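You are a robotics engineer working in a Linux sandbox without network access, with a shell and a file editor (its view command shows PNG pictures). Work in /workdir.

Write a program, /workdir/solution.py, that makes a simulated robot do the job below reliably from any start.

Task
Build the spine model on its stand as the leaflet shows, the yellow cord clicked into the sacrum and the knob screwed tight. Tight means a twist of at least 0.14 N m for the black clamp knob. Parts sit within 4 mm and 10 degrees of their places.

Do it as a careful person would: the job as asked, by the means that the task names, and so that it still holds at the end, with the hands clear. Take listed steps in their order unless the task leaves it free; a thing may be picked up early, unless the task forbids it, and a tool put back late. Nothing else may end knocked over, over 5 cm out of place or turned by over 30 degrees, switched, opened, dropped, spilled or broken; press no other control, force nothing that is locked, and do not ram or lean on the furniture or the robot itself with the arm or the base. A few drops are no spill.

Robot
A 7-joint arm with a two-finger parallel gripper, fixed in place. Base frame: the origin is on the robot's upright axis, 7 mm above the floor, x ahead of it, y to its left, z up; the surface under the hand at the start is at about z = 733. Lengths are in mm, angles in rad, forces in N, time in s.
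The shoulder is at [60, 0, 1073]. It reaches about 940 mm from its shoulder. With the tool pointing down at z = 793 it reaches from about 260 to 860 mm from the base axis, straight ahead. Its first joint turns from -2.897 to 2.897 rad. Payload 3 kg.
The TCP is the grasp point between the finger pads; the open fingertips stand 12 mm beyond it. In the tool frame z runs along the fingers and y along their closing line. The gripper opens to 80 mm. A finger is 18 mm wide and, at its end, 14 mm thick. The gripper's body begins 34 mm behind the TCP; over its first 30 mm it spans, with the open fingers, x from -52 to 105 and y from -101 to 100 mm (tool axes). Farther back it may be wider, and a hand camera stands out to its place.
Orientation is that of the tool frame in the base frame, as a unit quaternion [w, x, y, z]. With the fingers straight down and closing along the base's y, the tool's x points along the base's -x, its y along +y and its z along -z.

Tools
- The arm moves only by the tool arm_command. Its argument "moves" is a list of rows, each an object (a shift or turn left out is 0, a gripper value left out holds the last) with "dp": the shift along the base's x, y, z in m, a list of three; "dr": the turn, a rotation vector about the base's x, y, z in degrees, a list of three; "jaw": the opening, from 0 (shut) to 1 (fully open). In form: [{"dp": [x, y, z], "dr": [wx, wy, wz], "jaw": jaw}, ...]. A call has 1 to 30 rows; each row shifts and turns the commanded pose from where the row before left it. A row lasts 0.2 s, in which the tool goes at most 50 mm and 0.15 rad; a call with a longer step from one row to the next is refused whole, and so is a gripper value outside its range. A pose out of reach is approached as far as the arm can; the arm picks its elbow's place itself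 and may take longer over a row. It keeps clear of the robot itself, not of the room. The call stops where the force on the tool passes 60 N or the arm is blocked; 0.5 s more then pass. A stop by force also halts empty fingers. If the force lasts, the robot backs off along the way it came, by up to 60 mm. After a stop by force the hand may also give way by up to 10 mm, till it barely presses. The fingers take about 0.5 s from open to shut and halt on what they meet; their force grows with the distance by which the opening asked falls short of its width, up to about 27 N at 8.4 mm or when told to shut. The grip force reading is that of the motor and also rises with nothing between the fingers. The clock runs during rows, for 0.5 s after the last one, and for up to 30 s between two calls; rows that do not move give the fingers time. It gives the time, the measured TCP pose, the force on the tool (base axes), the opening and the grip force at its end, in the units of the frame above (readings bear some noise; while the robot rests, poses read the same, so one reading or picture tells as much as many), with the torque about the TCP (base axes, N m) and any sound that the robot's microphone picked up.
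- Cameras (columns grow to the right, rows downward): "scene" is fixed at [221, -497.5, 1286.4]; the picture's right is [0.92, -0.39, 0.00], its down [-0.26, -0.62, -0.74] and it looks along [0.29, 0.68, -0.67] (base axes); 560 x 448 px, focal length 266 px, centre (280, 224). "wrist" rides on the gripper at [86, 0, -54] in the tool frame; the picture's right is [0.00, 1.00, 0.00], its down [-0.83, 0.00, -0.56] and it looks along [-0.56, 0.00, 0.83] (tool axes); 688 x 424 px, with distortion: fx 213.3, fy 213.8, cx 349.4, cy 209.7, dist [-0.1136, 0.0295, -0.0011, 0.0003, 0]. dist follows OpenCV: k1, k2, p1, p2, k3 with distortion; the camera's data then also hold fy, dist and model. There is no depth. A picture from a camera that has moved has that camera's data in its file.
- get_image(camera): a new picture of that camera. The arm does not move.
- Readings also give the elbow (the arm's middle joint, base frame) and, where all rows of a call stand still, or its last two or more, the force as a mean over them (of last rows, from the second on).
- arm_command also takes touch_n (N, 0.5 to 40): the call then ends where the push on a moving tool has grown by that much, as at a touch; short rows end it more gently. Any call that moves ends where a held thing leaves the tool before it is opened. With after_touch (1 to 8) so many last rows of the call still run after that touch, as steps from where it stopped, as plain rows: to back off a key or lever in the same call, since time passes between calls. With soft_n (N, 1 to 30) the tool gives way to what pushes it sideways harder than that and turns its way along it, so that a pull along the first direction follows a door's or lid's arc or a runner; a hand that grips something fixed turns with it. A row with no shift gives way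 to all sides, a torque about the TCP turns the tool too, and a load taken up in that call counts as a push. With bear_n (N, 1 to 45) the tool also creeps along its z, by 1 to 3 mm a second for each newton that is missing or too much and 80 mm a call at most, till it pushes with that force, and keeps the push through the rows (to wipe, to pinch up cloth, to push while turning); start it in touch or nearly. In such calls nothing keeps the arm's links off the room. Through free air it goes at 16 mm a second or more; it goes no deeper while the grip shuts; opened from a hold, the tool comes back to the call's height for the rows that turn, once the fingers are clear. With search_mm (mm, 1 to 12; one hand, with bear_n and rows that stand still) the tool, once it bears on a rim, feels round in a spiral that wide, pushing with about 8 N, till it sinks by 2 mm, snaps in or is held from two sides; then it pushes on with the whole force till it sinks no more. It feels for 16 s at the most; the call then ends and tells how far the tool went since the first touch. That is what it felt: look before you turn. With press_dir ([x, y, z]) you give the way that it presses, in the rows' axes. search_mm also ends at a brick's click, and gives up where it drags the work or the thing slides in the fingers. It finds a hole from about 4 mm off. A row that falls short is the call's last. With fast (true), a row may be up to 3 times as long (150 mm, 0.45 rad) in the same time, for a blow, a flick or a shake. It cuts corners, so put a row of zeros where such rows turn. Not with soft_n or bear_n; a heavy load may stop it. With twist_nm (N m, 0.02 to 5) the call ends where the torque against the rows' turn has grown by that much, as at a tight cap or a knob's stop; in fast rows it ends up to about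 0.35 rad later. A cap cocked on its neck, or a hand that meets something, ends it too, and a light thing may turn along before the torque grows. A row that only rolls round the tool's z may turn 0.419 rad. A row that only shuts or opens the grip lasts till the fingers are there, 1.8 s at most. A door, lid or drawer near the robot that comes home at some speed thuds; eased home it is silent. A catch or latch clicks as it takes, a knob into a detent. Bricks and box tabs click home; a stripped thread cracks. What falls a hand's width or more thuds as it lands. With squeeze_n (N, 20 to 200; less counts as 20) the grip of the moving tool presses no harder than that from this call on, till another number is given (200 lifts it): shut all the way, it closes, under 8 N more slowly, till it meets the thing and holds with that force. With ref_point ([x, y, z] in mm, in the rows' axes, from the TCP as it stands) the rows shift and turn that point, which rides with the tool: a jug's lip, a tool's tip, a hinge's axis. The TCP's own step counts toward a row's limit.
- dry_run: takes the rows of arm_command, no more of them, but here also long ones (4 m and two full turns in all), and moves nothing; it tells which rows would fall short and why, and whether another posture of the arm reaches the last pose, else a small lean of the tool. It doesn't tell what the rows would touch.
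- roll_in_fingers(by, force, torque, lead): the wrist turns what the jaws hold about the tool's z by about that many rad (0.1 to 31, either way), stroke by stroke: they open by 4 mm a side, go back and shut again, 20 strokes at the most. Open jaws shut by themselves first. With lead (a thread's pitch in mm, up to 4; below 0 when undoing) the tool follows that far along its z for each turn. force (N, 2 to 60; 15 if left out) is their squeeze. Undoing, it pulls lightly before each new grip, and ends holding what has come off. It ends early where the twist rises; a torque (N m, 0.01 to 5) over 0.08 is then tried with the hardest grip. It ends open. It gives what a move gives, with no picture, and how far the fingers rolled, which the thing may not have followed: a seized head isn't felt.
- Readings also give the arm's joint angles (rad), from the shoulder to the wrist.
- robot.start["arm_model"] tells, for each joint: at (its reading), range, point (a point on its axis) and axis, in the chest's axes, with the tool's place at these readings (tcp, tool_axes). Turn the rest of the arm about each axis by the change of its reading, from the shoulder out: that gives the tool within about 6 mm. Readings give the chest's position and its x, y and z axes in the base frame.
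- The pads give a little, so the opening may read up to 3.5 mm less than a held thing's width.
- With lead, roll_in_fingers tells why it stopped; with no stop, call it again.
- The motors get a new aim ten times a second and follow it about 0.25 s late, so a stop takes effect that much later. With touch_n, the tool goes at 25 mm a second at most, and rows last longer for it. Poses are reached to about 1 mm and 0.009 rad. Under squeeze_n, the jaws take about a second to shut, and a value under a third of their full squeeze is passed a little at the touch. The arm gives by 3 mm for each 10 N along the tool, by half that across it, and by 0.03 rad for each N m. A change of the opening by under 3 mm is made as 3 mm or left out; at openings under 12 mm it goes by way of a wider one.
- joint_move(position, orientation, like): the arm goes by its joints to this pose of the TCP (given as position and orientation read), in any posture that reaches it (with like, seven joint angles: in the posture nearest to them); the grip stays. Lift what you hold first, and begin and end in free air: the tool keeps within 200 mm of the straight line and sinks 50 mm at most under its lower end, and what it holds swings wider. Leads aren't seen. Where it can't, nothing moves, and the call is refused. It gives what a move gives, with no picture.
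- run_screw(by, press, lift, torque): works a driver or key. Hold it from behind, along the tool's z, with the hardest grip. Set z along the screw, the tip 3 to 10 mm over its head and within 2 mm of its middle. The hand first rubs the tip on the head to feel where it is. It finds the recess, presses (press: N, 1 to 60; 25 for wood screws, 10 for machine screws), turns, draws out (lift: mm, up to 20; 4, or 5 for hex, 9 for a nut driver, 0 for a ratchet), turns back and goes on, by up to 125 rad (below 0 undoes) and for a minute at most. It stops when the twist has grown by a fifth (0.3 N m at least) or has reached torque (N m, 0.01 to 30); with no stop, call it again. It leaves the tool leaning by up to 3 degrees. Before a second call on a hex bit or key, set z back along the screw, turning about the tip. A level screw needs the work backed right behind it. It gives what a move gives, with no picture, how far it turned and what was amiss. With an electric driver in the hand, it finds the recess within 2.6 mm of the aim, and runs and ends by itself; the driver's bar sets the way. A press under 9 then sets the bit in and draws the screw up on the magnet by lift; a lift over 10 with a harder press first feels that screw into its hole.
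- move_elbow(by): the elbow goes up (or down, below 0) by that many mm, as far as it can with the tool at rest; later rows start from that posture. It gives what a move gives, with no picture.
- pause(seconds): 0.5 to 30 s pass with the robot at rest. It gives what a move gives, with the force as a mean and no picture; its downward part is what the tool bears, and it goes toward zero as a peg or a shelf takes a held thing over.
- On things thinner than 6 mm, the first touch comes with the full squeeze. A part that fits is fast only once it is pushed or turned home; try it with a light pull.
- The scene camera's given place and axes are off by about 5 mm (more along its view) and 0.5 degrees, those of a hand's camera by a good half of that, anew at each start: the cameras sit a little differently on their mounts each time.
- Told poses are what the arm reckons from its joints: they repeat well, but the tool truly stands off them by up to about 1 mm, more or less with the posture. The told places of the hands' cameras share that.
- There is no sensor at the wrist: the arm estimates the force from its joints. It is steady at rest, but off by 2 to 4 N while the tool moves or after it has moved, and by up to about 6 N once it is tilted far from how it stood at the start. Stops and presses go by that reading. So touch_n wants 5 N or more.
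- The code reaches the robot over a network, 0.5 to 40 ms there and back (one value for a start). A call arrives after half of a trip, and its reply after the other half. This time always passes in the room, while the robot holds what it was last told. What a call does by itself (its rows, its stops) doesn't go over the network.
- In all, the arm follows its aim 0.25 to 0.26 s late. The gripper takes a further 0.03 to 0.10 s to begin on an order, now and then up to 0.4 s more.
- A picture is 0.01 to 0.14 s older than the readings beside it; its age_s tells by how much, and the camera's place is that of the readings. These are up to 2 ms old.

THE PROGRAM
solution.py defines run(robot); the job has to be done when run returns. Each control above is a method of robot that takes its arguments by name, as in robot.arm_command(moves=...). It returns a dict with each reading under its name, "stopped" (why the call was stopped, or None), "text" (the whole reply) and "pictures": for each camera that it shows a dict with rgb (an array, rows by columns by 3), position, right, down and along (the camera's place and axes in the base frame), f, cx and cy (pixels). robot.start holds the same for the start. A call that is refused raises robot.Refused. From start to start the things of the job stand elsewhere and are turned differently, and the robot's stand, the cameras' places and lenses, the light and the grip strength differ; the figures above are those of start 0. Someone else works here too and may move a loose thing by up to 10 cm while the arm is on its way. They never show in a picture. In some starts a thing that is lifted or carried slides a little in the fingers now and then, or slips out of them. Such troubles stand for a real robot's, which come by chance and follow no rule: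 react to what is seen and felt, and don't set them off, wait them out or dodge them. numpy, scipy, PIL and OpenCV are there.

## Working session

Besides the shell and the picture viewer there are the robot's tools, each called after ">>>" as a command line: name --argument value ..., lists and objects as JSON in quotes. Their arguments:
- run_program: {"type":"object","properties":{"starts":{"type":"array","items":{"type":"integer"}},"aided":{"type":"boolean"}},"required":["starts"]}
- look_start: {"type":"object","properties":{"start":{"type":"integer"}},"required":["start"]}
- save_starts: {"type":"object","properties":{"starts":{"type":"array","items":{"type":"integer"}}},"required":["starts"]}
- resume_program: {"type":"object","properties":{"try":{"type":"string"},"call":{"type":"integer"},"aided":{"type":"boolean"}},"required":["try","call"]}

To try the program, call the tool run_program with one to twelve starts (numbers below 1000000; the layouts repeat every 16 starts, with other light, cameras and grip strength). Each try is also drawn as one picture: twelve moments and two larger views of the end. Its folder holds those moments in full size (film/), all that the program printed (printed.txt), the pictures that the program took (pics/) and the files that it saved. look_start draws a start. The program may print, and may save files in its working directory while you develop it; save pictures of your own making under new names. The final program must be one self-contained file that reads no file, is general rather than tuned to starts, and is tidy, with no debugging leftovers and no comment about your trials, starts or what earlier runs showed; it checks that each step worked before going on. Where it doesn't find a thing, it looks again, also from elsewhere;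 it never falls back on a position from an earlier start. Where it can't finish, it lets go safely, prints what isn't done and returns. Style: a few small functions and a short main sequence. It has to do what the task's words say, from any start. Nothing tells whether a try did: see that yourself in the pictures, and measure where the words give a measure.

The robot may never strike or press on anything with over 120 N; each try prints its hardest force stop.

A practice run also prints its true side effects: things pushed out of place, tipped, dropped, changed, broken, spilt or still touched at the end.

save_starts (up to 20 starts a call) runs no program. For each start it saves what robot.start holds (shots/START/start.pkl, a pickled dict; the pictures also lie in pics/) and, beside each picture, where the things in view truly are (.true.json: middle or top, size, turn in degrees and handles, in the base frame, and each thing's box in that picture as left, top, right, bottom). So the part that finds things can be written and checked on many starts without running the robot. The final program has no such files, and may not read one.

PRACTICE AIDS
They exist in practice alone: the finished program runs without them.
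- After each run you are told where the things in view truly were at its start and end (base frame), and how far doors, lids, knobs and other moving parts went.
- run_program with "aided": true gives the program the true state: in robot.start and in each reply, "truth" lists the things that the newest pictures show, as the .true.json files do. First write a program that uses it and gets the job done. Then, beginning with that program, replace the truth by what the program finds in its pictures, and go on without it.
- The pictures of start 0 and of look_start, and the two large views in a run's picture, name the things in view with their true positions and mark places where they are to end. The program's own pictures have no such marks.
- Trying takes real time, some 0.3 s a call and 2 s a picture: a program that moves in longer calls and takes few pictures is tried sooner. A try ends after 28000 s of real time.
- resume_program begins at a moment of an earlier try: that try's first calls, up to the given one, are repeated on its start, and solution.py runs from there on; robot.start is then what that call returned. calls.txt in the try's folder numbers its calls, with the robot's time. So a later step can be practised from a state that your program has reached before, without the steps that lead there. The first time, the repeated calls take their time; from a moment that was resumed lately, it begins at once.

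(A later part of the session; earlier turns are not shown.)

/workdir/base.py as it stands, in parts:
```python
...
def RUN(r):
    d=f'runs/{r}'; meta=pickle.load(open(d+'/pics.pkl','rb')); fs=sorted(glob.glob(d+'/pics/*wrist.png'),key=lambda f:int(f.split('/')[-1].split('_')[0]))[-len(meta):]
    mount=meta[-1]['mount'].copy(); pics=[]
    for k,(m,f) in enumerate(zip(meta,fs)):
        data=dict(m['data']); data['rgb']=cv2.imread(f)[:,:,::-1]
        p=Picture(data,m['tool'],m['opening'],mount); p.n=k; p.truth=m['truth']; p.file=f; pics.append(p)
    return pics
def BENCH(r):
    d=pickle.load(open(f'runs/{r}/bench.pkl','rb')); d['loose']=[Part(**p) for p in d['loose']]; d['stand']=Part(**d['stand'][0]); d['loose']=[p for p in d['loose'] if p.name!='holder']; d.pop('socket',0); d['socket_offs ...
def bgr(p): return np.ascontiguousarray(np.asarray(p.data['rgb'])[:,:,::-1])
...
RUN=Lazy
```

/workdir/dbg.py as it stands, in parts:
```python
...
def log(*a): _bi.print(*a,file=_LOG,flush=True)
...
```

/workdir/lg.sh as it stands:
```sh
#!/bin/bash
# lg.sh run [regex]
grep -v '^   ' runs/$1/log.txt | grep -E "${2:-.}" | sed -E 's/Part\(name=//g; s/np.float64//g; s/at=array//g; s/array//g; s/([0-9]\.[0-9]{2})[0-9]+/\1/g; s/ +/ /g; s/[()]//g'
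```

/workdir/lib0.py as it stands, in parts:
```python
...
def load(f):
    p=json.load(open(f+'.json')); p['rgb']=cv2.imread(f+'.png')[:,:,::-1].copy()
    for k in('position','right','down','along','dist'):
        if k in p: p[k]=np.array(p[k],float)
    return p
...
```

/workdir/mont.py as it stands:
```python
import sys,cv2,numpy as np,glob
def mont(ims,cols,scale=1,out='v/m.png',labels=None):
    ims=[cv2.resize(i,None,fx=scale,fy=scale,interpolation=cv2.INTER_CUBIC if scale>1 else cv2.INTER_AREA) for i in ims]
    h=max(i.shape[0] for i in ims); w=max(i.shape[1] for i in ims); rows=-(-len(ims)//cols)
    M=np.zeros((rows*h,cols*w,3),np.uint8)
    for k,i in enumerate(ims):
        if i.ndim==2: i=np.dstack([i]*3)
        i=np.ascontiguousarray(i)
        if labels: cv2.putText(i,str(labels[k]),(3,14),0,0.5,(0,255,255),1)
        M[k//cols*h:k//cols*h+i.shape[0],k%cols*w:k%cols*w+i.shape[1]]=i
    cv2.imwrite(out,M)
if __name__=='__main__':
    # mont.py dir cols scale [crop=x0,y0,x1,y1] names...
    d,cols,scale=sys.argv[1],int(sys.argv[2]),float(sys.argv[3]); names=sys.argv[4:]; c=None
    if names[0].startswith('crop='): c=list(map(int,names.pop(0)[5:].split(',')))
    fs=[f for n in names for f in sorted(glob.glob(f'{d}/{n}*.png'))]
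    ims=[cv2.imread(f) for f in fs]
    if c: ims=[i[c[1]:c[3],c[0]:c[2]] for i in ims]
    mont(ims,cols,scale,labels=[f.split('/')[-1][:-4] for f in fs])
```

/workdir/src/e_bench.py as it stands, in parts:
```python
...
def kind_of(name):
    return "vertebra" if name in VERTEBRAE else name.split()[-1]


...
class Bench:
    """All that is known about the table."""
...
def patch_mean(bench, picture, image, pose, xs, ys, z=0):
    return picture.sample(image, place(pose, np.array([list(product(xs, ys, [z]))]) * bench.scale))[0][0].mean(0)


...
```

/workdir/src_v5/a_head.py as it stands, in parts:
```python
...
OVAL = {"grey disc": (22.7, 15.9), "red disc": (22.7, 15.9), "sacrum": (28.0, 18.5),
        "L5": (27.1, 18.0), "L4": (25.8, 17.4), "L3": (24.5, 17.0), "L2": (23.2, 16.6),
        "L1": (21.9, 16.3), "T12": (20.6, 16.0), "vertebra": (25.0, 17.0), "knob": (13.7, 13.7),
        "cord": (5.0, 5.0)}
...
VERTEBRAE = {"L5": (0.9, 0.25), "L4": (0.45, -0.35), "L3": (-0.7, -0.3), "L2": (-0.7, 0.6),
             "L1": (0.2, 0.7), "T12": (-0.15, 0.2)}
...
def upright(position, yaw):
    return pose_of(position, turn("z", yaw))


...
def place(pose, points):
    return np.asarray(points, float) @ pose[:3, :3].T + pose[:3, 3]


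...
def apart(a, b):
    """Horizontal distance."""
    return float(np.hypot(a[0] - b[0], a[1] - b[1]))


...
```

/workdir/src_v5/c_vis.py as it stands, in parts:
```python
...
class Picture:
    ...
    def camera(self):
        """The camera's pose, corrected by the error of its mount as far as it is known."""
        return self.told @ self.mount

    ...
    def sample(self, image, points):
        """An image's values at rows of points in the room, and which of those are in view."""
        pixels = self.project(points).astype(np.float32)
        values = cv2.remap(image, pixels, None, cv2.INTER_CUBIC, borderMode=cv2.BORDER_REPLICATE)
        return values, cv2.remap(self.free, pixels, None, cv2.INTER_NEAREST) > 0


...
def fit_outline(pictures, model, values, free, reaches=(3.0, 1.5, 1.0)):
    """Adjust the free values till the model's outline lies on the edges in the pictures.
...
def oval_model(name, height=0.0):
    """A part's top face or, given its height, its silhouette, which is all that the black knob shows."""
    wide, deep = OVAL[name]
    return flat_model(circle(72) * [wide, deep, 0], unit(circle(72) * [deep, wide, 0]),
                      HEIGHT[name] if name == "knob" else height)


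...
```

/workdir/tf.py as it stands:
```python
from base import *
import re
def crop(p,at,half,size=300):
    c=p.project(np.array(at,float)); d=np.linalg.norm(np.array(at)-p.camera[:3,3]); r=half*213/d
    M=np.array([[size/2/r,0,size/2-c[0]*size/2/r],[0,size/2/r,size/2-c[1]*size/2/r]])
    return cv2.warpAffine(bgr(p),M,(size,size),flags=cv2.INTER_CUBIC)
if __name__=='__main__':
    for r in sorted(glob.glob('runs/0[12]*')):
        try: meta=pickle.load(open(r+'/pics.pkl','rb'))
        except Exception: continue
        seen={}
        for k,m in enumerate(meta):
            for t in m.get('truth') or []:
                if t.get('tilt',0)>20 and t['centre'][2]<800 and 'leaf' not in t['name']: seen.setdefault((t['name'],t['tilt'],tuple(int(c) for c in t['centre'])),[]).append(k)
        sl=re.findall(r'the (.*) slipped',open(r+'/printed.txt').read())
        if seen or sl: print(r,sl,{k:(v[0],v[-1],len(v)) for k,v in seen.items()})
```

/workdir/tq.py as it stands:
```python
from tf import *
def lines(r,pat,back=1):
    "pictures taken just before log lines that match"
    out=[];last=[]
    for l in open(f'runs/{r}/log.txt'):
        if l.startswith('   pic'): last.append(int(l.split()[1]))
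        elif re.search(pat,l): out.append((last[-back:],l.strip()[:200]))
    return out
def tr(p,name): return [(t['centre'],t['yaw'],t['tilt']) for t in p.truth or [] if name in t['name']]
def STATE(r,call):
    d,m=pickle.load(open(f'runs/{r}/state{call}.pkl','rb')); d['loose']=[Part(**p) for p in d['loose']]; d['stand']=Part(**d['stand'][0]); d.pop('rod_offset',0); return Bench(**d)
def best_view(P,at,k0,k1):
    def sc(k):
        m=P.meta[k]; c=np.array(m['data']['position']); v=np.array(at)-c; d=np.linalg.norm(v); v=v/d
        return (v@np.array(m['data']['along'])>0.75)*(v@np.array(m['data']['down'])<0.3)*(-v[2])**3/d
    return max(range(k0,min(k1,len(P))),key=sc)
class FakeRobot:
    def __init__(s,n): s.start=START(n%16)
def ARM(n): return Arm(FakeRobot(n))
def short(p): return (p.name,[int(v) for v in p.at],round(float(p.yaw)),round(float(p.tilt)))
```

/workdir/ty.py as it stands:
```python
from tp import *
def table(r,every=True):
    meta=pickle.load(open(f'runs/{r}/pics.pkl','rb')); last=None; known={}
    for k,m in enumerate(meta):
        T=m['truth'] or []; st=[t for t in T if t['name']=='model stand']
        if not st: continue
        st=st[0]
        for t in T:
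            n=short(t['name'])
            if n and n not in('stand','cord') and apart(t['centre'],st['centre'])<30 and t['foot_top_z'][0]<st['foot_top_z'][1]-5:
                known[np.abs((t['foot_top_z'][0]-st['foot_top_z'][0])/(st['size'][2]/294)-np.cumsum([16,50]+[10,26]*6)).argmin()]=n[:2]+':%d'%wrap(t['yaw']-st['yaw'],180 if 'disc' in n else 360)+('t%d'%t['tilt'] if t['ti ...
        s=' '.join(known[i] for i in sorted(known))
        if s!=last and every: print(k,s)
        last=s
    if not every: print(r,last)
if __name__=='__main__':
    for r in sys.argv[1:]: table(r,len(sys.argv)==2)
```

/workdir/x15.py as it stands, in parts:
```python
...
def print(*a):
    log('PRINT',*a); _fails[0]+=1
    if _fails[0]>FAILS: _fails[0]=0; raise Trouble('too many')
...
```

```bash
cd /workdir && for v in 1 2; do echo "=== v$v"; awk '/^def screw_knob/{p=1} /^def draw_back|^def put_on/{p=0} p' src_v$v/j_fit.py | head -32; done; for r in 021_start0 021_start5 022_start9 023_start9 023_start25 024_start13 024_start7; do echo $r; grep -E "^stroke" runs/$r/log.txt | grep -oE "'model', \[[^]]*\], -?[0-9]+" | tr -d "'[],model" | tr '\n' '|'; echo; done
```

```text
=== v1
def screw_knob(arm, bench, hold):
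    """Run the knob down its thread till the twist tells that it is tight."""
    arm.load = []
    for _ in range(6):
        reply = arm.note(arm.robot.roll_in_fingers(by=24, force=20, torque=KNOB_TWIST, lead=1.0))
        log('knob', reply["stopped"], reply["fingers rolled"], arm.pose[2, 3] - bench.stack_top() - bench.height("knob"))
        if "twist" in (reply["stopped"] or ""):
            return
    raise Trouble("the knob did not come tight")


def inspect(arm, bench, name):
    top = np.append(bench.tip[:2], bench.stack_top())
    if name == "cord":
        guess = bench.socket + UP * 202 * bench.scale
        bench.cord_top = measure_cord(arm, bench, guess, 150)
        if bench.cord_top is None:
            bench.cord_top = guess
    elif name == "sacrum":
        pictures = look_round(arm, bench, bench.tip, 4)
        guess = place(upright(top, bench.stand.yaw), [0, CORD_OFFSET * bench.scale, 0])
        holes = [find_hole(picture, guess, 4, 5.6 * bench.scale) for picture in pictures]
        log('socket', guess, holes)
        bench.socket = np.mean([hole for hole in holes if hole is not None] or [guess], 0)
    else:
        arm.picture()


def fit(arm, bench, name):
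    """Do one step of the leaflet; a part that lies badly for it is only brought nearer."""
    part = find(arm, bench, name)
    direct = plan_fitting(arm, bench, part)
=== v2
def screw_knob(arm, bench, hold):
    """Run the knob down its thread till the twist tells that it is tight."""
    feed(arm, bench, hold, shifted(arm.pose, UP * (hold.to_goal.poses[0][2, 3] - arm.pose[2, 3])), 1.5, 8, 5.5)
    arm.load = []
    for _ in range(6):
        reply = arm.note(arm.robot.roll_in_fingers(by=24, force=20, torque=KNOB_TWIST, lead=1.0))
        log('knob', reply["stopped"], reply["fingers rolled"], arm.pose[2, 3] - bench.stack_top() - bench.height("knob"))
        if "twist" in (reply["stopped"] or ""):
            return
    raise Trouble("the knob did not come tight")


021_start0

021_start5

022_start9

023_start9

023_start25

024_start13
 649 158 882 -69| 649 158 882 -69| 649 158 882 -69| 649 158 882 -69| 649 158 882 -69| 649 158 882 -69| 649 158 882 -69| 649 158 882 -69| 649 158 882 -69|
024_start7
 625 -68 907 100| 625 -68 907 100| 625 -68 907 100| 625 -68 907 100| 625 -68 907 100| 625 -68 907 100| 625 -68 907 100| 625 -68 907 100| 625 -68 907 100| 625 -68 907 100|
```

```bash
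cd /workdir && awk '/^stroke 5/{p=1} p' runs/029_start83/log.txt | head -36 | sed -E "s/q \[.*\] //; s/\([0-9]+\) //" | cut -c1-130 | grep -v pic; cat x13.py; grep -i -E "knob|turn" runs/029_start83/*.txt | grep -v log.txt | head -5 | cut -c1-300; ls runs/029_start83 | grep -v state
```

```text
stroke 5 0.04 [2.4, -4.2, 11.0] [('model', [786, 82, 888], -97, 0), ('black', [776, 83, 1035], 40, 0)]
   > 821 1201.7 [775.5, 82.2, 1041.2] F [3.5, -3.7, 4.9] Mz 0.03 w 27.4 
   > 822 1203.0 [775.8, 82.2, 1041.2] F [-0.9, 0.2, -0.1] Mz 0.06 w 39.2 
   > 823 1206.0 [774.5, 83.9, 1037.3] F [-0.3, 0.6, -1.2] Mz 0.05 w 39.2 
stand [-1.94 -0.3 ] 0.5 0.6
   > 825 1206.8 [773.7, 84.3, 1042.4] F [-0.3, 0.1, -2.2] Mz 0.0 w 39.2 
   > 826 1207.5 [774.0, 83.0, 1043.5] F [-0.2, 0.7, -1.7] Mz 0.03 w 39.2 
   > 827 1208.3 [774.2, 82.9, 1042.4] F [-0.3, 0.5, -1.0] Mz 0.04 w 39.2 
   > 828 1209.0 [774.5, 83.9, 1042.4] F [-0.2, 0.2, -0.7] Mz 0.14 w 39.2 
   > 829 1209.7 [774.1, 83.0, 1042.5] F [0.2, 0.2, -1.1] Mz -0.07 w 39.2 
   > 830 1210.7 [774.1, 83.3, 1042.5] F [0.3, 1.1, -0.8] Mz -0.04 w 27.4 
   > 831 1212.0 [774.1, 83.3, 1042.4] F [-3.5, 0.1, 13.2] Mz -0.01 w 27.4 
   > 832 1214.3 [774.2, 83.6, 1036.8] F [-2.0, 1.7, 6.0] Mz 0.34 w 28.0 
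stroke 6 0.34 [-2.0, 1.7, 6.0] [('model', [786, 82, 888], -97, 0), ('black', [776, 84, 1035], 131, 0)]
   > 833 1215.2 [774.2, 83.6, 1036.8] F [1.3, 2.2, 2.8] Mz 0.38 w 27.7 
   > 834 1216.2 [773.9, 82.6, 1035.5] F [0.6, 0.5, -0.3] Mz 0.2 w 39.8 
   > 835 1218.5 [773.5, 83.8, 1035.9] F [-0.8, -0.7, 0.4] Mz -0.04 w 39.8 
stand [-1.57 -0.65] -0.2 0.59
   > 837 1219.3 [774.6, 82.8, 1041.7] F [-0.5, -0.3, -0.9] Mz 0.03 w 39.8 
   > 838 1220.3 [774.5, 83.1, 1041.5] F [-0.1, 2.0, -0.7] Mz 0.0 w 27.4 
   > 839 1221.6 [774.6, 83.1, 1041.3] F [-5.0, 0.5, 15.1] Mz -0.04 w 27.4 
stroke 7 0.34 [-5.0, 0.5, 15.1] [('model', [786, 82, 888], -97, 0), ('black', [776, 83, 1034], -31, 0)]
   > 840 1223.5 [774.8, 83.1, 1039.3] F [-0.8, -0.4, 0.5] Mz 0.07 w 26.9 {'stopped in row 4': 'the torque grew by the amount asked
stand [-1.86 -0.33] 0.1 0.67
tighten 1 -0.01 263.4 [-0.8, -0.4, 0.5] [('model', [786, 82, 888], -97, 0), ('black', [776, 83, 1034], -31, 0)]
   > 842 1224.7 [774.8, 83.1, 1039.2] F [-3.2, -1.5, 11.8] Mz 0.06 w 26.9 
   > 843 1225.9 [775.4, 83.4, 1038.7] F [-0.4, 0.8, 0.4] Mz 0.21 w 27.2 {'stopped in row 3': 'the torque grew by the amount asked;
stand [-0.33 -0.16] -0.5 0.54
tighten 2 0.13 262.9 [-0.4, 0.8, 0.4] [('model', [786, 82, 888], -97, 0), ('black', [776, 83, 1034], -31, 0)]
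   > 845 1226.7 [775.4, 83.4, 1038.7] F [-0.5, 0.3, 0.3] Mz 0.21 w 27.2 
   > 846 1227.5 [775.4, 83.4, 1038.7] F [-0.9, 0.1, 0.0] Mz 0.28 w 39.2 
seated knob
def tr(arm,tag):
    arm.picture(); T=_TRUTH['t']
    L=[(t['name'][:7],t['centre'],t['yaw'],t['tilt']) for t in T if 'knob' in t['name'] or 'stand' in t['name']]
    log(tag,L,'Mz',arm.reply['moment'],arm.reply['force'],arm.sounds)
    return L[0][2]-L[-1][2]
def roll(arm,angle,step,lead=0,**o):
    n=1+int(abs(angle)/step); row={"dr":(arm.pose[:3,2]*np.degrees(angle)/n).tolist()}
    if lead: row["dp"]=[0,0,-lead*angle/2/np.pi/n/1000]
    return arm.send([row]*n,**o)["stopped"]
def screw_knob(arm,bench,hold):
    feed(arm, bench, hold, shifted(arm.pose, UP * (hold.to_goal.poses[0][2, 3] - arm.pose[2, 3])), 1.5, 8, 5.5)
    arm.load=[]; level=arm.pose[2,3]; turned=0; rel=tr(arm,'on'); log('level',level-bench.tip[2],bench.tip); still=0
    for k in range(14):
        a=min(arm.chain.high[6]-.35-arm.joints[6],4.8)
        arm.shift(UP*-5,2.6)
        if turned<29:
            if a>.1: roll(arm,a,0.4); turned+=a
            rel=tr(arm,'stroke %.2f'%turned)
        else:
            for j in range(18):
                st=roll(arm,np.radians(15),0.09); turned+=np.radians(15); new=tr(arm,'fine')
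                still+=abs(wrap(new-rel))<6; rel=new
                if still>1: break
            tr(arm,'stroke %.2f'%turned)
        arm.shift(UP*5,2.6)
        arm.jaws(hold.opening(5))
        if still>1: break
        roll(arm,arm.chain.low[6]+.35-arm.joints[6],0.4)
        arm.settle(hand_pose([*bench.tip[:2],level-turned/2/np.pi-.4],bearing(arm.pose[:3,1])-90),within=.35,rounds=5)
        arm.jaws(0)
    tr(arm,'open'); arm.jaws(0); tr(arm,'open shut')
    for k in range(4): arm.shift(UP*4,1.5); tr(arm,'open lift %.1f'%arm.pose[2,3])
    arm.shift(UP*-16,1.5); tr(arm,'open down')
    for k in range(3): arm.shift([-2,0,0],1.5); tr(arm,'open side %.1f'%arm.pose[0,3])
    arm.shift([6,0,0],1.5)
    arm.jaws(hold.opening(5))
def run(robot):
    arm=Arm(robot); bench=prepare(arm); ORDER[:]=['knob']
    try: build(arm,bench)
    except Trouble as t: print(t)
bench.pkl
calls.txt
film
film.png
log.txt
pics
pics.pkl
printed.txt
solution.py
```

```bash
cd /workdir && python3 ty.py 029_start91 | cut -c1-110 | tail -14;  python3 ty.py 029_start90 | cut -c1-110| tail -6; python3 ty.py 029_start80 029_start82 029_start83 029_start84 029_start86 029_start95 029_start94; grep -n -i -E "stopped.*force|60 N" runs/029_start91/log.txt | cut -c1-250;  ./lg.sh 029_start91 "^(STEP|askew|rod)" | tr '\n' ';'
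```

```text
207 sa:0 gr:-7 L5:-6 re:-15 L4:-5 gr:-7 L3:1 gr:-4 L2:-3 gr:0 L1:5 gr:3 T1:98 kn:-164
208 sa:0 gr:-7 L5:-6 re:-15 L4:-5 gr:-7 L3:1 gr:-4 L2:-3 gr:0 L1:5 gr:3 T1:98 kn:-174
209 sa:0 gr:-7 L5:-6 re:-15 L4:-5 gr:-7 L3:1 gr:-4 L2:-3 gr:0 L1:5 gr:3 T1:98 kn:175
210 sa:0 gr:-7 L5:-6 re:-16 L4:-5 gr:-7 L3:1 gr:-4 L2:-3 gr:0 L1:5 gr:3 T1:97 kn:165
211 sa:0 gr:-7 L5:-6 re:-16 L4:-6 gr:-7 L3:1 gr:-5 L2:-3 gr:0 L1:5 gr:2 T1:97 kn:155
212 sa:0 gr:-7 L5:-6 re:-16 L4:-6 gr:-7 L3:1 gr:-5 L2:-3 gr:0 L1:5 gr:2 T1:97 kn:145
213 sa:0 gr:-7 L5:-6 re:-16 L4:-6 gr:-8 L3:0 gr:-5 L2:-4 gr:0 L1:5 gr:2 T1:97 kn:135
214 sa:0 gr:-7 L5:-6 re:-16 L4:-6 gr:-8 L3:0 gr:-5 L2:-4 gr:0 L1:5 gr:2 T1:97 kn:125
215 sa:0 gr:-7 L5:-6 re:-16 L4:-6 gr:-8 L3:0 gr:-5 L2:-4 gr:0 L1:5 gr:2 T1:97 kn:115
216 sa:0 gr:-7 L5:-6 re:-16 L4:-6 gr:-8 L3:0 gr:-5 L2:-4 gr:0 L1:5 gr:2 T1:97 kn:105
217 sa:0 gr:-7 L5:-6 re:-16 L4:-6 gr:-8 L3:0 gr:-5 L2:-4 gr:0 L1:5 gr:2 T1:97 kn:95
218 sa:0 gr:-7 L5:-6 re:-15 L4:-5 gr:-7 L3:1 gr:-4 L2:-3 gr:0 L1:5 gr:3 T1:98 kn:87
219 sa:0 gr:-7 L5:-6 re:-16 L4:-5 gr:-7 L3:1 gr:-4 L2:-3 gr:0 L1:5 gr:3 T1:98 kn:77
220 sa:-1 gr:-7 L5:-6 re:-16 L4:-6 gr:-8 L3:0 gr:-5 L2:-4 gr:0 L1:4 gr:2 T1:97 kn:71
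223 sa:0 gr:7 L5:0 re:1 L4:-1 gr:-5 L3:0 gr:-4 L2:-3 gr:1 L1:-5 gr:-3 T1:9 kn:159
224 sa:0 gr:7 L5:0 re:1 L4:-1 gr:-5 L3:0 gr:-4 L2:-3 gr:1 L1:-5 gr:-2 T1:9 kn:149
225 sa:0 gr:7 L5:0 re:1 L4:-1 gr:-5 L3:0 gr:-4 L2:-3 gr:1 L1:-5 gr:-2 T1:9 kn:139
226 sa:0 gr:7 L5:0 re:1 L4:-1 gr:-5 L3:0 gr:-4 L2:-3 gr:1 L1:-5 gr:-2 T1:9 kn:129
227 sa:0 gr:7 L5:0 re:1 L4:-1 gr:-5 L3:0 gr:-4 L2:-3 gr:1 L1:-5 gr:-2 T1:9 kn:119
228 sa:-1 gr:7 L5:-1 re:1 L4:-1 gr:-5 L3:-1 gr:-5 L2:-4 gr:0 L1:-5 gr:-3 T1:9 kn:115
029_start80 sa:1 gr:-6 L5:-4 re:-3 L4:-6 gr:1t180 L3:3 gr:2 L2:2 gr:-3 L1:1 gr:-2 T1:0 kn:-56
029_start82 sa:0 gr:-1 L5:-6 re:-5 L4:-5 gr:-16 L3:-6 gr:-6 L2:-5 gr:-9 L1:0 gr:2 T1:-6 kn:-28
029_start83 sa:-2 gr:6 L5:0 re:1 L4:1 gr:-2 L3:0 gr:-4 L2:1 gr:6 L1:1 gr:2 T1:-1 kn:66
029_start84 sa:2 gr:-2 L5:2 re:0 L4:3 gr:-4 L3:3 gr:-1 L2:-5 gr:1 L1:0 gr:2 T1:-2 kn:-91
029_start86 sa:0 gr:-2 L5:-2 re:-1 L4:6 gr:-4 L3:1 gr:-1 L2:4 gr:5 L1:-2 gr:0 T1:0 kn:-82
029_start95 sa:1 gr:0 L5:-4 re:1 L4:7 gr:2 L3:3 gr:4 L2:1 gr:4 L1:5 gr:2 T1:0 kn:-14
029_start94 sa:0 gr:2 L5:1 re:0 L4:2 gr:2 L3:-1 gr:0 L2:0 gr:3
21:   > 17 30.8 (33) [479.9, 315.8, 746.9] F [0.3, 0.1, -0.9] Mz 0.09 w 0.0 q [ 0.75  0.58 -0.09  2.25  0.15  0.31 -0.11] {'stopped in row 18': 'the force on the tool changed by as much as was asked; the commanded p'}
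44:   > 38 68.1 (70) [636.9, 122.5, 1019.2] F [0.2, 2.1, -0.3] Mz 0.1 w 0.0 q [ 0.22  0.18 -0.01  1.98  0.    0.99 -0.  ] {'stopped in row 18': 'the force on the tool changed by as much as was asked; the commanded p'}
511:   > 393 609.5 (692) [639.6, 124.6, 1009.6] F [-1.3, 0.1, 0.7] Mz -0.11 w 42.6 q [ 1.28  0.45 -1.18  1.97  0.49  1.04  1.66] {'stopped in row 11': 'the force on the tool changed by as much as was asked; the commanded p'}
517:   > 398 614.0 (716) [640.2, 124.9, 1009.5] F [-1.4, 2.5, 1.2] Mz 0.06 w 42.6 q [ 1.28  0.45 -1.18  1.96  0.48  1.04  1.66] {'stopped in row 5': 'the force on the tool changed by as much as was asked; the commanded p'}
734:   > 562 878.0 (1180) [645.1, 125.1, 1010.7] F [-1.6, -0.7, 3.4] Mz 0.12 w 58.2 q [ 1.29  0.99 -1.24  1.57  0.1   1.51  1.97] {'stops so far': '1, the hardest at 78 N', 'stopped in row 8': 'the force on the tool passed its limit at 78 N (the read
1042:   > 791 1201.2 (1572) [685.9, 120.2, 1022.7] F [-0.3, -0.1, -0.6] Mz 0.05 w 25.0 q [ 0.17  0.31  0.02  1.78 -0.01  1.06 -2.2 ] {'stops so far': '1, the hardest at 78 N', 'stopped in row 9': 'the force on the tool changed by as much as was asked
1047:   > 795 1205.1 (1585) [687.0, 120.0, 1023.6] F [0.8, 1.2, 0.7] Mz 0.11 w 25.0 q [ 0.17  0.31  0.02  1.77 -0.01  1.06 -2.2 ] {'stops so far': '1, the hardest at 78 N', 'stopped in row 5': 'the force on the tool changed by as much as was asked; t
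1053:   > 800 1209.9 (1602) [686.6, 120.1, 1023.2] F [-0.4, 0.2, -0.7] Mz 0.13 w 25.0 q [ 0.17  0.31  0.03  1.77 -0.01  1.06 -2.2 ] {'stops so far': '1, the hardest at 78 N', 'stopped in row 7': 'the force on the tool changed by as much as was asked;
1057:   > 803 1213.2 (1614) [685.8, 121.4, 1022.6] F [0.9, 0.5, -0.2] Mz 0.0 w 25.0 q [ 0.17  0.31  0.03  1.77 -0.01  1.06 -2.2 ] {'stops so far': '1, the hardest at 78 N', 'stopped in row 6': 'the force on the tool changed by as much as was asked; t
rod [0.78 0.2 ] [1.31 0.65] 0.49;STEP 0 call 48;rod [0.13 0.22] [0.1 1.77] 0.5;STEP 1 call 87;rod [ 0.84 -0.28] [ 0.66 -0.48] 0.5;STEP 2 call 131;rod [ 0.59 -0.17] [-0.01 0.35] 0.47;askew grey disc 1.7 0.94 [-0.09 0.2 ];STEP 3 call 180;STEP 3 call 205;rod [ 0.94 -0.3 ] [0.57 0.23] 0.45;askew L5 4.2 0.92 [-1.23 0.63];STEP 4 call 254;rod [ 0.78 -0.28] [ 0.17 -1.99] 0.49;askew red disc -2.6 0.95 [-0.89 -0.33];STEP 5 call 295;rod [ 0.94 -0.37] [0.15 1.55] 0.51;askew L4 9.2 0.85 [-1.38 0.2 ];rod [0.68 0.03] [-0.02 0.31] 0.52;askew L4 1.2 0.86 [0.09 0.04];STEP 6 call 365;rod [ 0.67 -0.37] [ 0.18 -0.56] 0.48;askew grey disc 14.3 0.82 [-0.65 -0.06];rod [ 0.98 -0.47] [ 0.39 -0.26] 0.5;askew grey disc -0.6 0.8 [0.06 0.84];STEP 7 call 444;rod [ 0.82 -0.22] [-0.21 -3.02] 0.5;askew L3 -6.8 0.81 [-0.23 0.14];rod [ 0.84 -0.17] [0.06 0.07] 0.54;askew L3 -0.3 0.81 [0.07 0.11];STEP 8 call 508;rod [ 0.9 -0.44] [ 0.79 -1.49] 0.53;askew grey disc -9.0 0.84 [-0.77 0.14];rod [0.54 0.35] [44.35 0.73] 0.67;rod [ 0.65 -0.43] [ 0.58 -0.89] 0.55;askew grey disc -4.3 0.77 [0.24 0.32];STEP 9 call 580;rod [-0.09 -0.13] [-0.73 0.59] 0.47;askew L2 -3.7 0.8 [ 0.11 -0.25];STEP 10 call 616;rod [ 0.11 -0.2 ] [-0.08 -0.15] 0.45;askew grey disc -1.7 0.65 [-0.19 -0.21];STEP 11 call 654;rod [ 0.37 -0.34] [ 0.53 -0.03]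 0.49;askew L1 2.4 0.62 [-0.38 0.16];STEP 12 call 695;rod [0.63 0.41] [0.1 0.62] 0.47;askew grey disc 1.6 0.41 [-0.74 -0.22];STEP 13 call 728;rod [0.87 0.36] [ 0.36 -0.05] 0.49;askew T12 2.2 0.4 [-0.34 -0.3 ];STEP 14 call 769;rod [-3.44 -3.39] [0.45 3.85] 0.27;
```

```bash
cd /workdir && python3 ty.py 029_start91 | sed 's/ kn:.*//' | awk '{k=$1; $1=""; if($0!=l) print k,$0; l=$0}' | awk 'NR>8 && $1<195' | cut -c1-100 | tail -22;  sed -n 722,738p runs/029_start91/log.txt | cut -c1-150; sed -n 1036,1075p runs/029_start91/log.txt | sed -E "s/q \[.*\] //; s/\([0-9]+\) //; s/\{.*//" | cut -c1-100
```

```text
96  sa:1 gr:-4 L5:-4 re:-9 L4:2 gr:0 L3:-6
101  sa:0 gr:-8 L5:-7 re:-17 L4:-6 gr:-8 L3:1
109  sa:-1 gr:-9 L5:-8 re:-18 L4:-7 gr:-9 L3:0 gr:-9
114  sa:0 gr:-7 L5:-6 re:-15 L4:-5 gr:-7 L3:1 gr:-5
126  sa:0 gr:-7 L5:-6 re:-15 L4:-5 gr:-7 L3:1 gr:-4 L2:-3
135  sa:0 gr:-7 L5:-6 re:-15 L4:-5 gr:-7 L3:1 gr:-4 L2:-3 gr:0
144  sa:0 gr:-7 L5:-6 re:-15 L4:-5 gr:-7 L3:1 gr:-4 L2:-3 gr:0 L1:5
153  sa:0 gr:-7 L5:-6 re:-15 L4:-5 gr:-7 L3:1 gr:-4 L2:-3 gr:0 L1:5 gr:1
162  sa:0 gr:-7 L5:-6 re:-15 L4:-5 gr:-7 L3:1 gr:-4 L2:-3 gr:0 L1:5 gr:1 T1:4
172  sa:0 gr:-7 L5:-6 re:-15 L4:-5 gr:-7 L3:1 gr:-4 L2:-3 gr:0 L1:5 gr:1 T1:5
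173  sa:0 gr:-7 L5:-6 re:-16 L4:-6 gr:-7 L3:1 gr:-4 L2:-3 gr:0 L1:5 gr:1 T1:4
174  sa:-1 gr:-7 L5:-7 re:-16 L4:-6 gr:-8 L3:0 gr:-5 L2:-4 gr:0 L1:4 gr:0 T1:4
175  sa:0 gr:-6 L5:-6 re:-15 L4:-5 gr:-7 L3:1 gr:-4 L2:-3 gr:0 L1:5 gr:1 T1:5
176  sa:0 gr:-7 L5:-6 re:-16 L4:-6 gr:-7 L3:1 gr:-4 L2:-3 gr:0 L1:5 gr:1 T1:4
184  sa:0 gr:-7 L5:-6 re:-16 L4:-5 gr:-7 L3:1 gr:-4 L2:-3 gr:0 L1:5 gr:1 T1:4
192  sa:0 gr:-7 L5:-6 re:-16 L4:-6 gr:-7 L3:1 gr:-5 L2:-3 gr:0 L1:5 gr:1 T1:4
193  sa:0 gr:-7 L5:-6 re:-16 L4:-6 gr:-8 L3:0 gr:-5 L2:-3 gr:0 L1:5 gr:1 T1:4
194  sa:0 gr:-6 L5:-6 re:-15 L4:-5 gr:-7 L3:1 gr:-4 L2:-3 gr:0 L1:5 gr:1 T1:5
   > 554 862.0 (1145) [631.7, 162.0, 1028.0] F [0.7, -0.4, 2.0] Mz -0.05 w 54.4 q [-0.04  0.19  0.33  1.96 -0.07  1.01 -1.45] 
   pic 112
   > 556 865.0 (1148) [600.4, 112.5, 1028.2] F [0.7, 1.7, -1.0] Mz 0.21 w 54.4 q [-0.17  0.06  0.39  2.12 -0.03  0.97 -3.12] 
   pic 113
stand [-0.11 -1.06] -0.8 0.83
rod [ 0.9  -0.44] [ 0.79 -1.49] 0.53
shows grey disc 0.9922535212644914
askew grey disc -9.0 0.84 [-0.77  0.14]
   > 558 866.7 (1150) [600.4, 112.6, 1028.2] F [0.5, 1.6, -1.2] Mz 0.22 w 58.2 q [-0.17  0.06  0.39  2.12 -0.03  0.97 -3.12] 
   > 559 867.5 (1151) [600.0, 112.5, 1064.0] F [-0.3, 0.7, -0.8] Mz -0.01 w 58.2 q [-0.17  0.02  0.38  2.07 -0.01  1.05 -3.13] 
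   > 560 875.0 (1171) [642.6, 126.0, 1067.0] F [0.1, -0.9, -0.3] Mz -0.1 w 58.2 q [ 1.27  0.95 -1.27  1.47  0.07  1.65  1.87] 
   > 561 875.7 (1172) [642.6, 125.9, 1067.3] F [0.7, -0.7, 0.0] Mz 0.05 w 58.2 q [ 1.27  0.95 -1.27  1.46  0.07  1.66  1.87] 
   > 562 878.0 (1180) [645.1, 125.1, 1010.7] F [-1.6, -0.7, 3.4] Mz 0.12 w 58.2 q [ 1.29  0.99 -1.24  1.57  0.1   1.51  1.97] {'stops so far': '1, the
   > 563 879.1 (1183) [644.4, 124.8, 1067.8] F [0.0, -2.5, -1.6] Mz 0.01 w 55.4 q [ 1.31  0.99 -1.33  1.5   0.12  1.61  1.89] {'stops so far': '1, the
inspect grey disc
   > 564 882.0 (1185) [649.3, 79.9, 1064.3] F [0.7, -0.3, 0.1] Mz 0.07 w 55.4 q [ 0.16  0.15 -0.02  1.9   0.    1.1   1.5 ] {'stops so far': '1, the h
   > 565 882.9 (1186) [649.4, 80.1, 1028.3] F [0.6, 0.8, -0.3] Mz -0.03 w 55.4 q [ 0.16  0.18 -0.02  1.95  0.    1.01  1.5 ] {'stops so far': '1, the 
   > 785 1195.2 [686.4, 121.7, 1028.0] F [-0.7, 1.7, 0.0] Mz 0.09 w 25.0 
   > 786 1195.9 [685.8, 120.5, 1029.2] F [-1.2, 1.6, -0.7] Mz -0.07 w 25.0 
   > 787 1196.7 [685.9, 120.6, 1029.0] F [-1.2, 1.6, -0.9] Mz -0.07 w 25.0 
   > 788 1197.4 [686.8, 120.9, 1028.1] F [-0.2, 1.4, -0.7] Mz 0.17 w 25.0 
   > 789 1198.2 [685.9, 121.4, 1028.4] F [0.2, 1.7, -0.5] Mz 0.01 w 25.0 
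   > 790 1198.9 [686.4, 120.0, 1028.1] F [-0.3, 1.4, -0.9] Mz 0.16 w 25.0 
   > 791 1201.2 [685.9, 120.2, 1022.7] F [-0.3, -0.1, -0.6] Mz 0.05 w 25.0 
feed knob 6.6 [-0.3, -0.1, -0.6] True
   > 792 1202.0 [686.0, 120.1, 1026.0] F [0.3, 1.1, -2.8] Mz -0.04 w 25.0 
   > 793 1202.7 [687.4, 120.8, 1024.8] F [-0.8, 2.3, -1.1] Mz 0.18 w 25.0 
   > 794 1203.5 [687.1, 119.8, 1025.9] F [0.6, 3.3, -2.0] Mz -0.03 w 25.0 
   > 795 1205.1 [687.0, 120.0, 1023.6] F [0.8, 1.2, 0.7] Mz 0.11 w 25.0 
feed knob 7.5 [0.8, 1.2, 0.7] True
   > 796 1205.8 [687.8, 119.5, 1026.7] F [-0.2, 1.8, -1.2] Mz 0.1 w 25.0 
   > 797 1206.6 [686.3, 121.4, 1026.5] F [0.4, -1.1, -1.2] Mz -0.06 w 25.0 
   > 798 1207.3 [687.3, 121.1, 1026.2] F [-0.6, -0.9, -0.8] Mz -0.04 w 25.0 
   > 799 1208.1 [686.9, 119.9, 1026.3] F [-0.4, -0.4, -0.4] Mz 0.05 w 25.0 
   > 800 1209.9 [686.6, 120.1, 1023.2] F [-0.4, 0.2, -0.7] Mz 0.13 w 25.0 
feed knob 7.1 [-0.4, 0.2, -0.7] True
   > 801 1210.7 [686.6, 119.9, 1026.4] F [0.0, 0.2, -2.1] Mz 0.01 w 25.0 
   > 802 1211.4 [686.2, 120.7, 1026.5] F [0.8, 0.1, -1.8] Mz -0.08 w 25.0 
   > 803 1213.2 [685.8, 121.4, 1022.6] F [0.9, 0.5, -0.2] Mz 0.0 w 25.0 
feed knob 6.5 [0.9, 0.5, -0.2] True
   > 804 1213.9 [685.8, 121.5, 1026.0] F [0.5, -0.1, -1.3] Mz 0.06 w 25.0 
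   > 805 1214.7 [685.7, 119.0, 1024.8] F [1.9, 0.0, -1.2] Mz 0.14 w 25.0 
   > 806 1215.4 [685.4, 120.4, 1026.2] F [2.4, -1.0, -1.1] Mz 0.05 w 25.0 
   > 807 1216.2 [685.4, 120.4, 1026.0] F [2.5, -0.9, -1.0] Mz 0.05 w 25.0 
   > 808 1218.1 [685.4, 120.7, 1018.4] F [1.5, 1.9, 3.9] Mz 0.04 w 25.0 
feed knob 2.3 [1.5, 1.9, 3.9] False
   > 809 1219.5 [685.5, 120.8, 1018.3] F [1.4, -0.8, -0.7] Mz 0.08 w 37.1 
   > 810 1220.6 [685.6, 119.9, 1015.3] F [0.9, 0.1, -1.2] Mz -0.09 w 37.1 
   pic 171
stand [-0.09  0.02] -0.1 0.83
   > 812 1221.4 [685.7, 120.8, 1018.8] F [1.2, 0.8, -4.0] Mz -0.09 w 37.1 
   > 813 1222.2 [685.8, 120.8, 1018.8] F [1.1, 0.6, -4.2] Mz -0.09 w 37.1 
   > 814 1223.1 [686.1, 121.2, 1018.9] F [-0.7, -1.2, -3.8] Mz 0.03 w 25.0 
   > 815 1224.5 [686.5, 121.4, 1018.8] F [-5.1, -1.2, 13.5] Mz 0.0 w 25.0 
   > 816 1227.4 [685.9, 122.7, 1017.5] F [-4.0, 0.5, 16.6] Mz -0.17 w 25.0 
stroke 0 -0.17 [-4.0, 0.5, 16.6] [('model', [680, 114, 871], 137, 0), ('black', [686, 121, 1010], 11
   > 817 1228.7 [685.9, 122.4, 1017.5] F [1.8, 2.3, 0.8] Mz 0.0 w 25.0 
```

```bash
cd /workdir && ./lg.sh 029_start81 "^(look_at|TROUBLE|down|grip|still|DRAW|parts)" | head -22 | cut -c1-220; echo; grep -B22 "TROUBLE the stand has" runs/029_start80/log.txt | grep -E "^(stand|   pic|TROUBLE|grip)" | cut -c1-100;  ./lg.sh 029_start89 "^(look_at|TROUBLE|parts|letters|lying)" | grep -m1 -B22 TROUBLE | cut -c1-230
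```

```text
parts ['cord', 'sacr', 'L2', 'L3', 'L4', 'L1', 'T12', 'L4', 'grey', 'grey', 'grey', 'grey', 'grey', 'red ', 'knob'] []
DRAW [0. 0. 0.]
look_at 'sacrum', [588.97, 50.33, 792.58], yaw=-105.36, tilt=0.0 'sacrum', [589.44, 51.71, 792.58], yaw=-105.31, tilt=0.0
still sacrum [-0.46 -1.82 0. ] 0.27
TROUBLE the sacrum has been moved
parts ['cord', 'sacr', 'L2', 'L3', 'L1', 'T12', 'L4', 'grey', 'grey', 'grey', 'grey', 'grey', 'red ', 'knob'] ['vertebra', [398.91, 75.09, 769.12], yaw=0.0, tilt=0.0]
parts ['cord', 'sacr', 'L2', 'L3', 'L4', 'L1', 'T12', 'L4', 'grey', 'grey', 'grey', 'grey', 'grey', 'red ', 'knob'] []
look_at 'sacrum', [588.67, 50.42, 792.58], yaw=-104.97, tilt=0.0 'sacrum', [588.56, 50.95, 792.58], yaw=-105.21, tilt=0.0
grip sacrum 55.6 55.72 [-0.16 11.05 -8.38] 0
down 'sacrum', [570.81, 66.9 , 792.58], yaw=-105.21, tilt=0.0
look_at 'sacrum', [570.81, 66.9 , 792.58], yaw=-105.21, tilt=0.0 'sacrum', [569.81, 68.11, 792.58], yaw=-105.09, tilt=0.0
still sacrum [ 0.33 -3.02 0. ] 0.55
TROUBLE the sacrum has been moved
parts ['cord', 'sacr', 'L2', 'L3', 'L1', 'T12', 'L5', 'grey', 'grey', 'grey', 'grey', 'grey', 'red ', 'knob'] ['vertebra', [399.78, 75.33, 769.12], yaw=0.0, tilt=0.0]
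parts ['cord', 'sacr', 'L2', 'L3', 'L4', 'L1', 'T12', 'L5', 'grey', 'grey', 'grey', 'grey', 'grey', 'red ', 'knob'] []
look_at 'sacrum', [570.18, 66.91, 792.58], yaw=-105.45, tilt=0.0 'sacrum', [570.12, 67.28, 792.58], yaw=-105.62, tilt=0.0
grip sacrum 55.6 55.72 [-0.27 11.05 -8.38] 0
down 'sacrum', [570.83, 66.98, 792.58], yaw=-105.62, tilt=0.0
look_at 'sacrum', [570.83, 66.98, 792.58], yaw=-105.62, tilt=0.0 'sacrum', [570.63, 67.51, 792.58], yaw=-105.89, tilt=0.0
grip sacrum 55.6 55.72 [-0.13 11.05 -8.08] 0
down 'sacrum', [570.84, 67.03, 792.58], yaw=-105.89, tilt=0.0
look_at 'sacrum', [570.84, 67.03, 792.58], yaw=-105.89, tilt=0.0 'sacrum', [569.42, 67. , 792.58], yaw=-105.56, tilt=0.0

grip grey disc 47.0 47.904730219794196 [-0.   -0.66  4.72] 0
   pic 50
   pic 51
stand [7.96 2.8 ] -0.3 0.54
   pic 52
TROUBLE the stand has been moved
grip L5 52.1 53.76649045765931 [ 0.    0.09 -2.35] 0
   pic 83
   pic 84
stand [7.32 2.47] -0.4 0.54
   pic 85
TROUBLE the stand has been moved
look_at 'L1', [426.81, 530.84, 760.49], yaw=119.46, tilt=0.0 'L1', [426.23, 534.4 , 760.49], yaw=116.81, tilt=0.0
letters 0.81
look_at 'L3', [464.96, 628.46, 760.49], yaw=313.17, tilt=0.0 'L3', [466.09, 628.81, 760.49], yaw=315.11, tilt=0.0
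letters 0.82
look_at 'L2', [779.08, 331.08, 760.49], yaw=193.44, tilt=0.0 'L2', [780.7 , 330.61, 760.49], yaw=194.73, tilt=0.0
letters 0.80
look_at 'L4', [305.18, 743.04, 760.49], yaw=315.82, tilt=0.0 'L4', [305.6 , 742.93, 760.49], yaw=315.68, tilt=0.0
letters 0.78
look_at 'L4', [197.53, 742.08, 760.49], yaw=111.49, tilt=0.0 'L4', [198.55, 741.88, 760.49], yaw=110.45, tilt=0.0
parts ['L2', 'T12', 'L1', 'L3', 'L4', 'L4', 'grey', 'grey', 'grey', 'grey', 'red ', 'knob'] []
letters 0.82
look_at 'T12', [304.19, 432.38, 760.49], yaw=22.69, tilt=0.0 'T12', [305.47, 433.6 , 760.49], yaw=23.07, tilt=0.0
letters 0.83
look_at 'L1', [425.26, 532.09, 760.49], yaw=117.76, tilt=0.0 'L1', [426.01, 532.21, 760.49], yaw=116.18, tilt=0.0
letters 0.81
look_at 'L3', [464.8 , 628.31, 760.49], yaw=314.80, tilt=0.0 'L3', [464.29, 628.81, 760.49], yaw=314.69, tilt=0.0
letters 0.80
look_at 'L2', [779.32, 330.12, 760.49], yaw=193.64, tilt=0.0 'L2', [778.67, 331.35, 760.49], yaw=194.67, tilt=0.0
letters 0.77
look_at 'L4', [303.15, 741.89, 760.49], yaw=313.92, tilt=0.0 'L4', [302.81, 742.86, 760.49], yaw=315.95, tilt=0.0
letters 0.79
look_at 'L4', [195.82, 740.87, 760.49], yaw=110.79, tilt=0.0 'L4', [195.12, 741.15, 760.49], yaw=110.98, tilt=0.0
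TROUBLE the L5 was not found
```

```bash
cd /workdir && cat > tz5.py <<'E'
from tq import *
import collections
S=collections.defaultdict(list)
for r in sorted(glob.glob('runs/02[4-9]*')):
    for l in open(r+'/log.txt'):
        m=re.match(r'still (.*) \[(.*)\] (\S+)',l)
        if m: S[kind_of(m[1])].append((round(np.hypot(*map(float,m[2].split()[:2])),1),round(float(m[3]),2),r[5:]))
for k,v in S.items(): print(k,len(v),[(float(a),b,c) for a,b,c in v if a>1.8 or b<0.45])
for r in sorted(glob.glob('runs/0[12]*')):
    try: meta=pickle.load(open(r+'/pics.pkl','rb'))
    except Exception: continue
    last={}; out=[]
    for k,m in enumerate(meta):
        for t in m.get('truth') or []:
            if 'grey' in t['name']: continue
            c=np.array(t['centre'])
            if t['name'] in last:
                o,k0=last[t['name']]
                if apart(o,c)>9 and abs(o[2]-c[2])<2 and t['foot_top_z'][0]<750 and all(np.linalg.norm(x['tool'][:3,3]-o)>(60 if 'stand' not in t['name'] else 0) for x in meta[k0:k+1]): out.append((t['name'][:9],k,int(apart(o,c))))
            last[t['name']]=c,k
    if out: print(r[5:],out)
E
python3 tz5.py
```

```text
sacrum 29 [(2.2, 0.65, '024_start1'), (1.4, 0.4, '024_start12'), (2.2, 0.68, '024_start6'), (0.0, 0.0, '026_start0'), (0.0, 0.0, '026_start0'), (1.8, 0.0, '026_start0'), (1.6, 0.0, '026_start0'), (1.5, 0.14, '026_start0'), (0.0, 0.0, '026_start0'), (0.0, 0.0, '026_start0'), (1.2, 0.15, '026_start0'), (1.9, 0.28, '029_start81'), (3.0, 0.56, '029_start81'), (2.5, 0.72, '029_start95')]
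disc 100 [(1.9, 0.94, '024_start15'), (2.1, 0.79, '024_start15'), (2.2, 0.96, '024_start15'), (2.5, 0.92, '029_start94'), (2.4, 0.75, '029_start95'), (1.9, 0.9, '029_start95'), (1.9, 0.82, '029_start95')]
vertebra 94 [(2.0, 0.99, '024_start15'), (2.0, 1.0, '029_start86'), (1.9, 0.99, '029_start94'), (2.7, 1.0, '029_start95'), (2.3, 0.97, '029_start95'), (2.2, 0.97, '029_start95')]
knob 20 [(2.0, 0.58, '029_start95')]
cord 16 [(2.1, 0.92, '029_start80'), (2.1, 0.94, '029_start90'), (1.9, 0.87, '029_start94'), (2.3, 0.9, '029_start95')]
016_start0 [('orange ti', 65, 63)]
016_start1 [('red spina', 45, 33)]
016_start10 [('model sac', 16, 24), ('model sac', 17, 50)]
016_start11 [('red tippe', 40, 69)]
016_start3 [('green tip', 70, 43), ('green tip', 71, 51)]
016_start8 [('model sac', 16, 50), ('model sac', 17, 46)]
019_start5 [('red tippe', 3, 130), ('model sac', 4, 52)]
024_start1 [('blue tipp', 107, 40)]
024_start12 [('model sta', 23, 18)]
024_start15 [('model sta', 16, 16)]
024_start3 [('model sta', 15, 46)]
024_start7 [('model sta', 16, 44)]
026_start10 [('yellow sp', 636, 20), ('yellow sp', 657, 342), ('red spina', 789, 77)]
026_start5 [('blue tipp', 44, 13), ('yellow sp', 773, 13), ('blue tipp', 787, 9)]
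028_start0 [('green tip', 61, 56)]
028_start13 [('model sta', 89, 9)]
029_start80 [('model sac', 16, 29), ('model sac', 17, 24)]
029_start82 [('model sta', 192, 66)]
029_start83 [('model sta', 15, 48), ('blue tipp', 15, 9)]
029_start86 [('green tip', 61, 46), ('green tip', 62, 19)]
029_start90 [('blue tipp', 35, 55)]
029_start91 [('model sta', 114, 40), ('model sac', 114, 40)]
029_start92 [('model sta', 16, 18)]
029_start95 [('model sta', 23, 19)]
```

```bash
cd /workdir && cat > tz6.py <<'E'
from tq import *
import base
NAMES=dict(red='L5',orange='L4',green='L3',blue='L2',purple='L1',black='T12')
def truename(p,at):
    T=[t for t in p.truth or [] if 'vertebra' in t['name'] and t['tilt']==0 and t['centre'][2]<775]
    if not T: return None
    t=min(T,key=lambda t:apart(t['centre'],at)); return NAMES[t['name'].split()[0]] if apart(t['centre'],at)<30 else None
D=[]
for r in sorted(glob.glob('runs/016*')+glob.glob('runs/02[1489]*')):
    r=r[5:]
    try: P=RUN(r); d=pickle.load(open(f'runs/{r}/bench.pkl','rb'))
    except Exception: continue
    b=Bench(d['colour'],d['z'],d['scale']); seen=set()
    for (k,),l in lines(r,r"^look_at Part\(name='[LTv].*Part"):
        m=re.findall(r"name='(\w+)', at=array\(\[([^\]]*)\]\), yaw=(?:np.float64\()?([-\d.]+)",l)
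        if len(m)<2: continue
        at=np.array(m[1][1].split(','),float); T=P.meta[k]['truth']
        class Q: truth=T
        n=truename(Q,at)
        if not n or n in seen: continue
        seen.add(n); p=P[k]; pose=upright(at,float(m[1][2]))
        v,sh=fit_outline([p],oval_model(n),[*at,float(m[1][2]),b.scale],[0,1,3,4],(2.,1.))
        pts=place(pose,np.array([[(x,y,-8) for x in np.arange(-12,12.1,.5)] for y in np.arange(30,66,.5)])*b.scale)
        D.append(dict(r=r,n=n,said=m[1][0],wide=OVAL[n][0]*v[4]/b.scale,col=p.sample(p.colour,pts)[0],rgb=p.sample(p.rgb,pts)[0],bone=patch_mean(b,p,p.colour,pose,(-13,13),range(-5,6)),table=b.colour,dist=np.linalg.norm(p.camera[:3,3]-at)))
pickle.dump(D,open('v/tips.pkl','wb'))
ims=[]
for n in VERTEBRAE:
    L=[d for d in D if d['n']==n]
    w=np.array([d['wide'] for d in L]); t=np.array([(d['col'][24:40,22:27].mean((0,1))-d['bone']) for d in L])
    print(n,len(L),'wide %.2f %.2f %.2f'%(w.min(),w.mean(),w.max()),t.min(0),t.mean(0),t.max(0),[d['r'] for d in L if d['said']!=n])
    row=[cv2.resize(np.clip(d['rgb'][:,:,::-1],0,255).astype(np.uint8),None,fx=1.3,fy=1.3) for d in L[-24:]]
    ims.append(np.hstack(row+[row[0]*0]*(24-len(row))))
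cv2.imwrite('v/m.png',np.vstack(ims))
E
python3 tz6.py
```

```text
L5 30 wide 26.56 26.90 27.47 [ 0.69 -0.29 -1.22] [ 0.86  0.09 -0.79] [ 1.01  0.31 -0.49] ['029_start89']
L4 32 wide 25.31 25.64 26.15 [ 0.38 -1.07 -1.1 ] [ 0.49 -0.51 -0.59] [ 0.58 -0.24 -0.38] []
L3 33 wide 24.05 24.33 24.79 [-0.78 -0.46 -0.91] [-0.65 -0.34 -0.78] [-0.54 -0.17 -0.57] []
L2 30 wide 22.75 23.03 23.50 [-0.62  0.47 -0.99] [-0.5   0.63 -0.7 ] [-0.28  0.81 -0.47] []
L1 28 wide 21.44 21.68 22.09 [ 0.19  0.62 -0.94] [ 0.26  0.73 -0.63] [ 0.34  0.84 -0.51] []
T12 28 wide 20.11 20.33 20.71 [-0.1   0.1  -1.29] [-0.07  0.16 -1.13] [-0.03  0.24 -0.94] []
```

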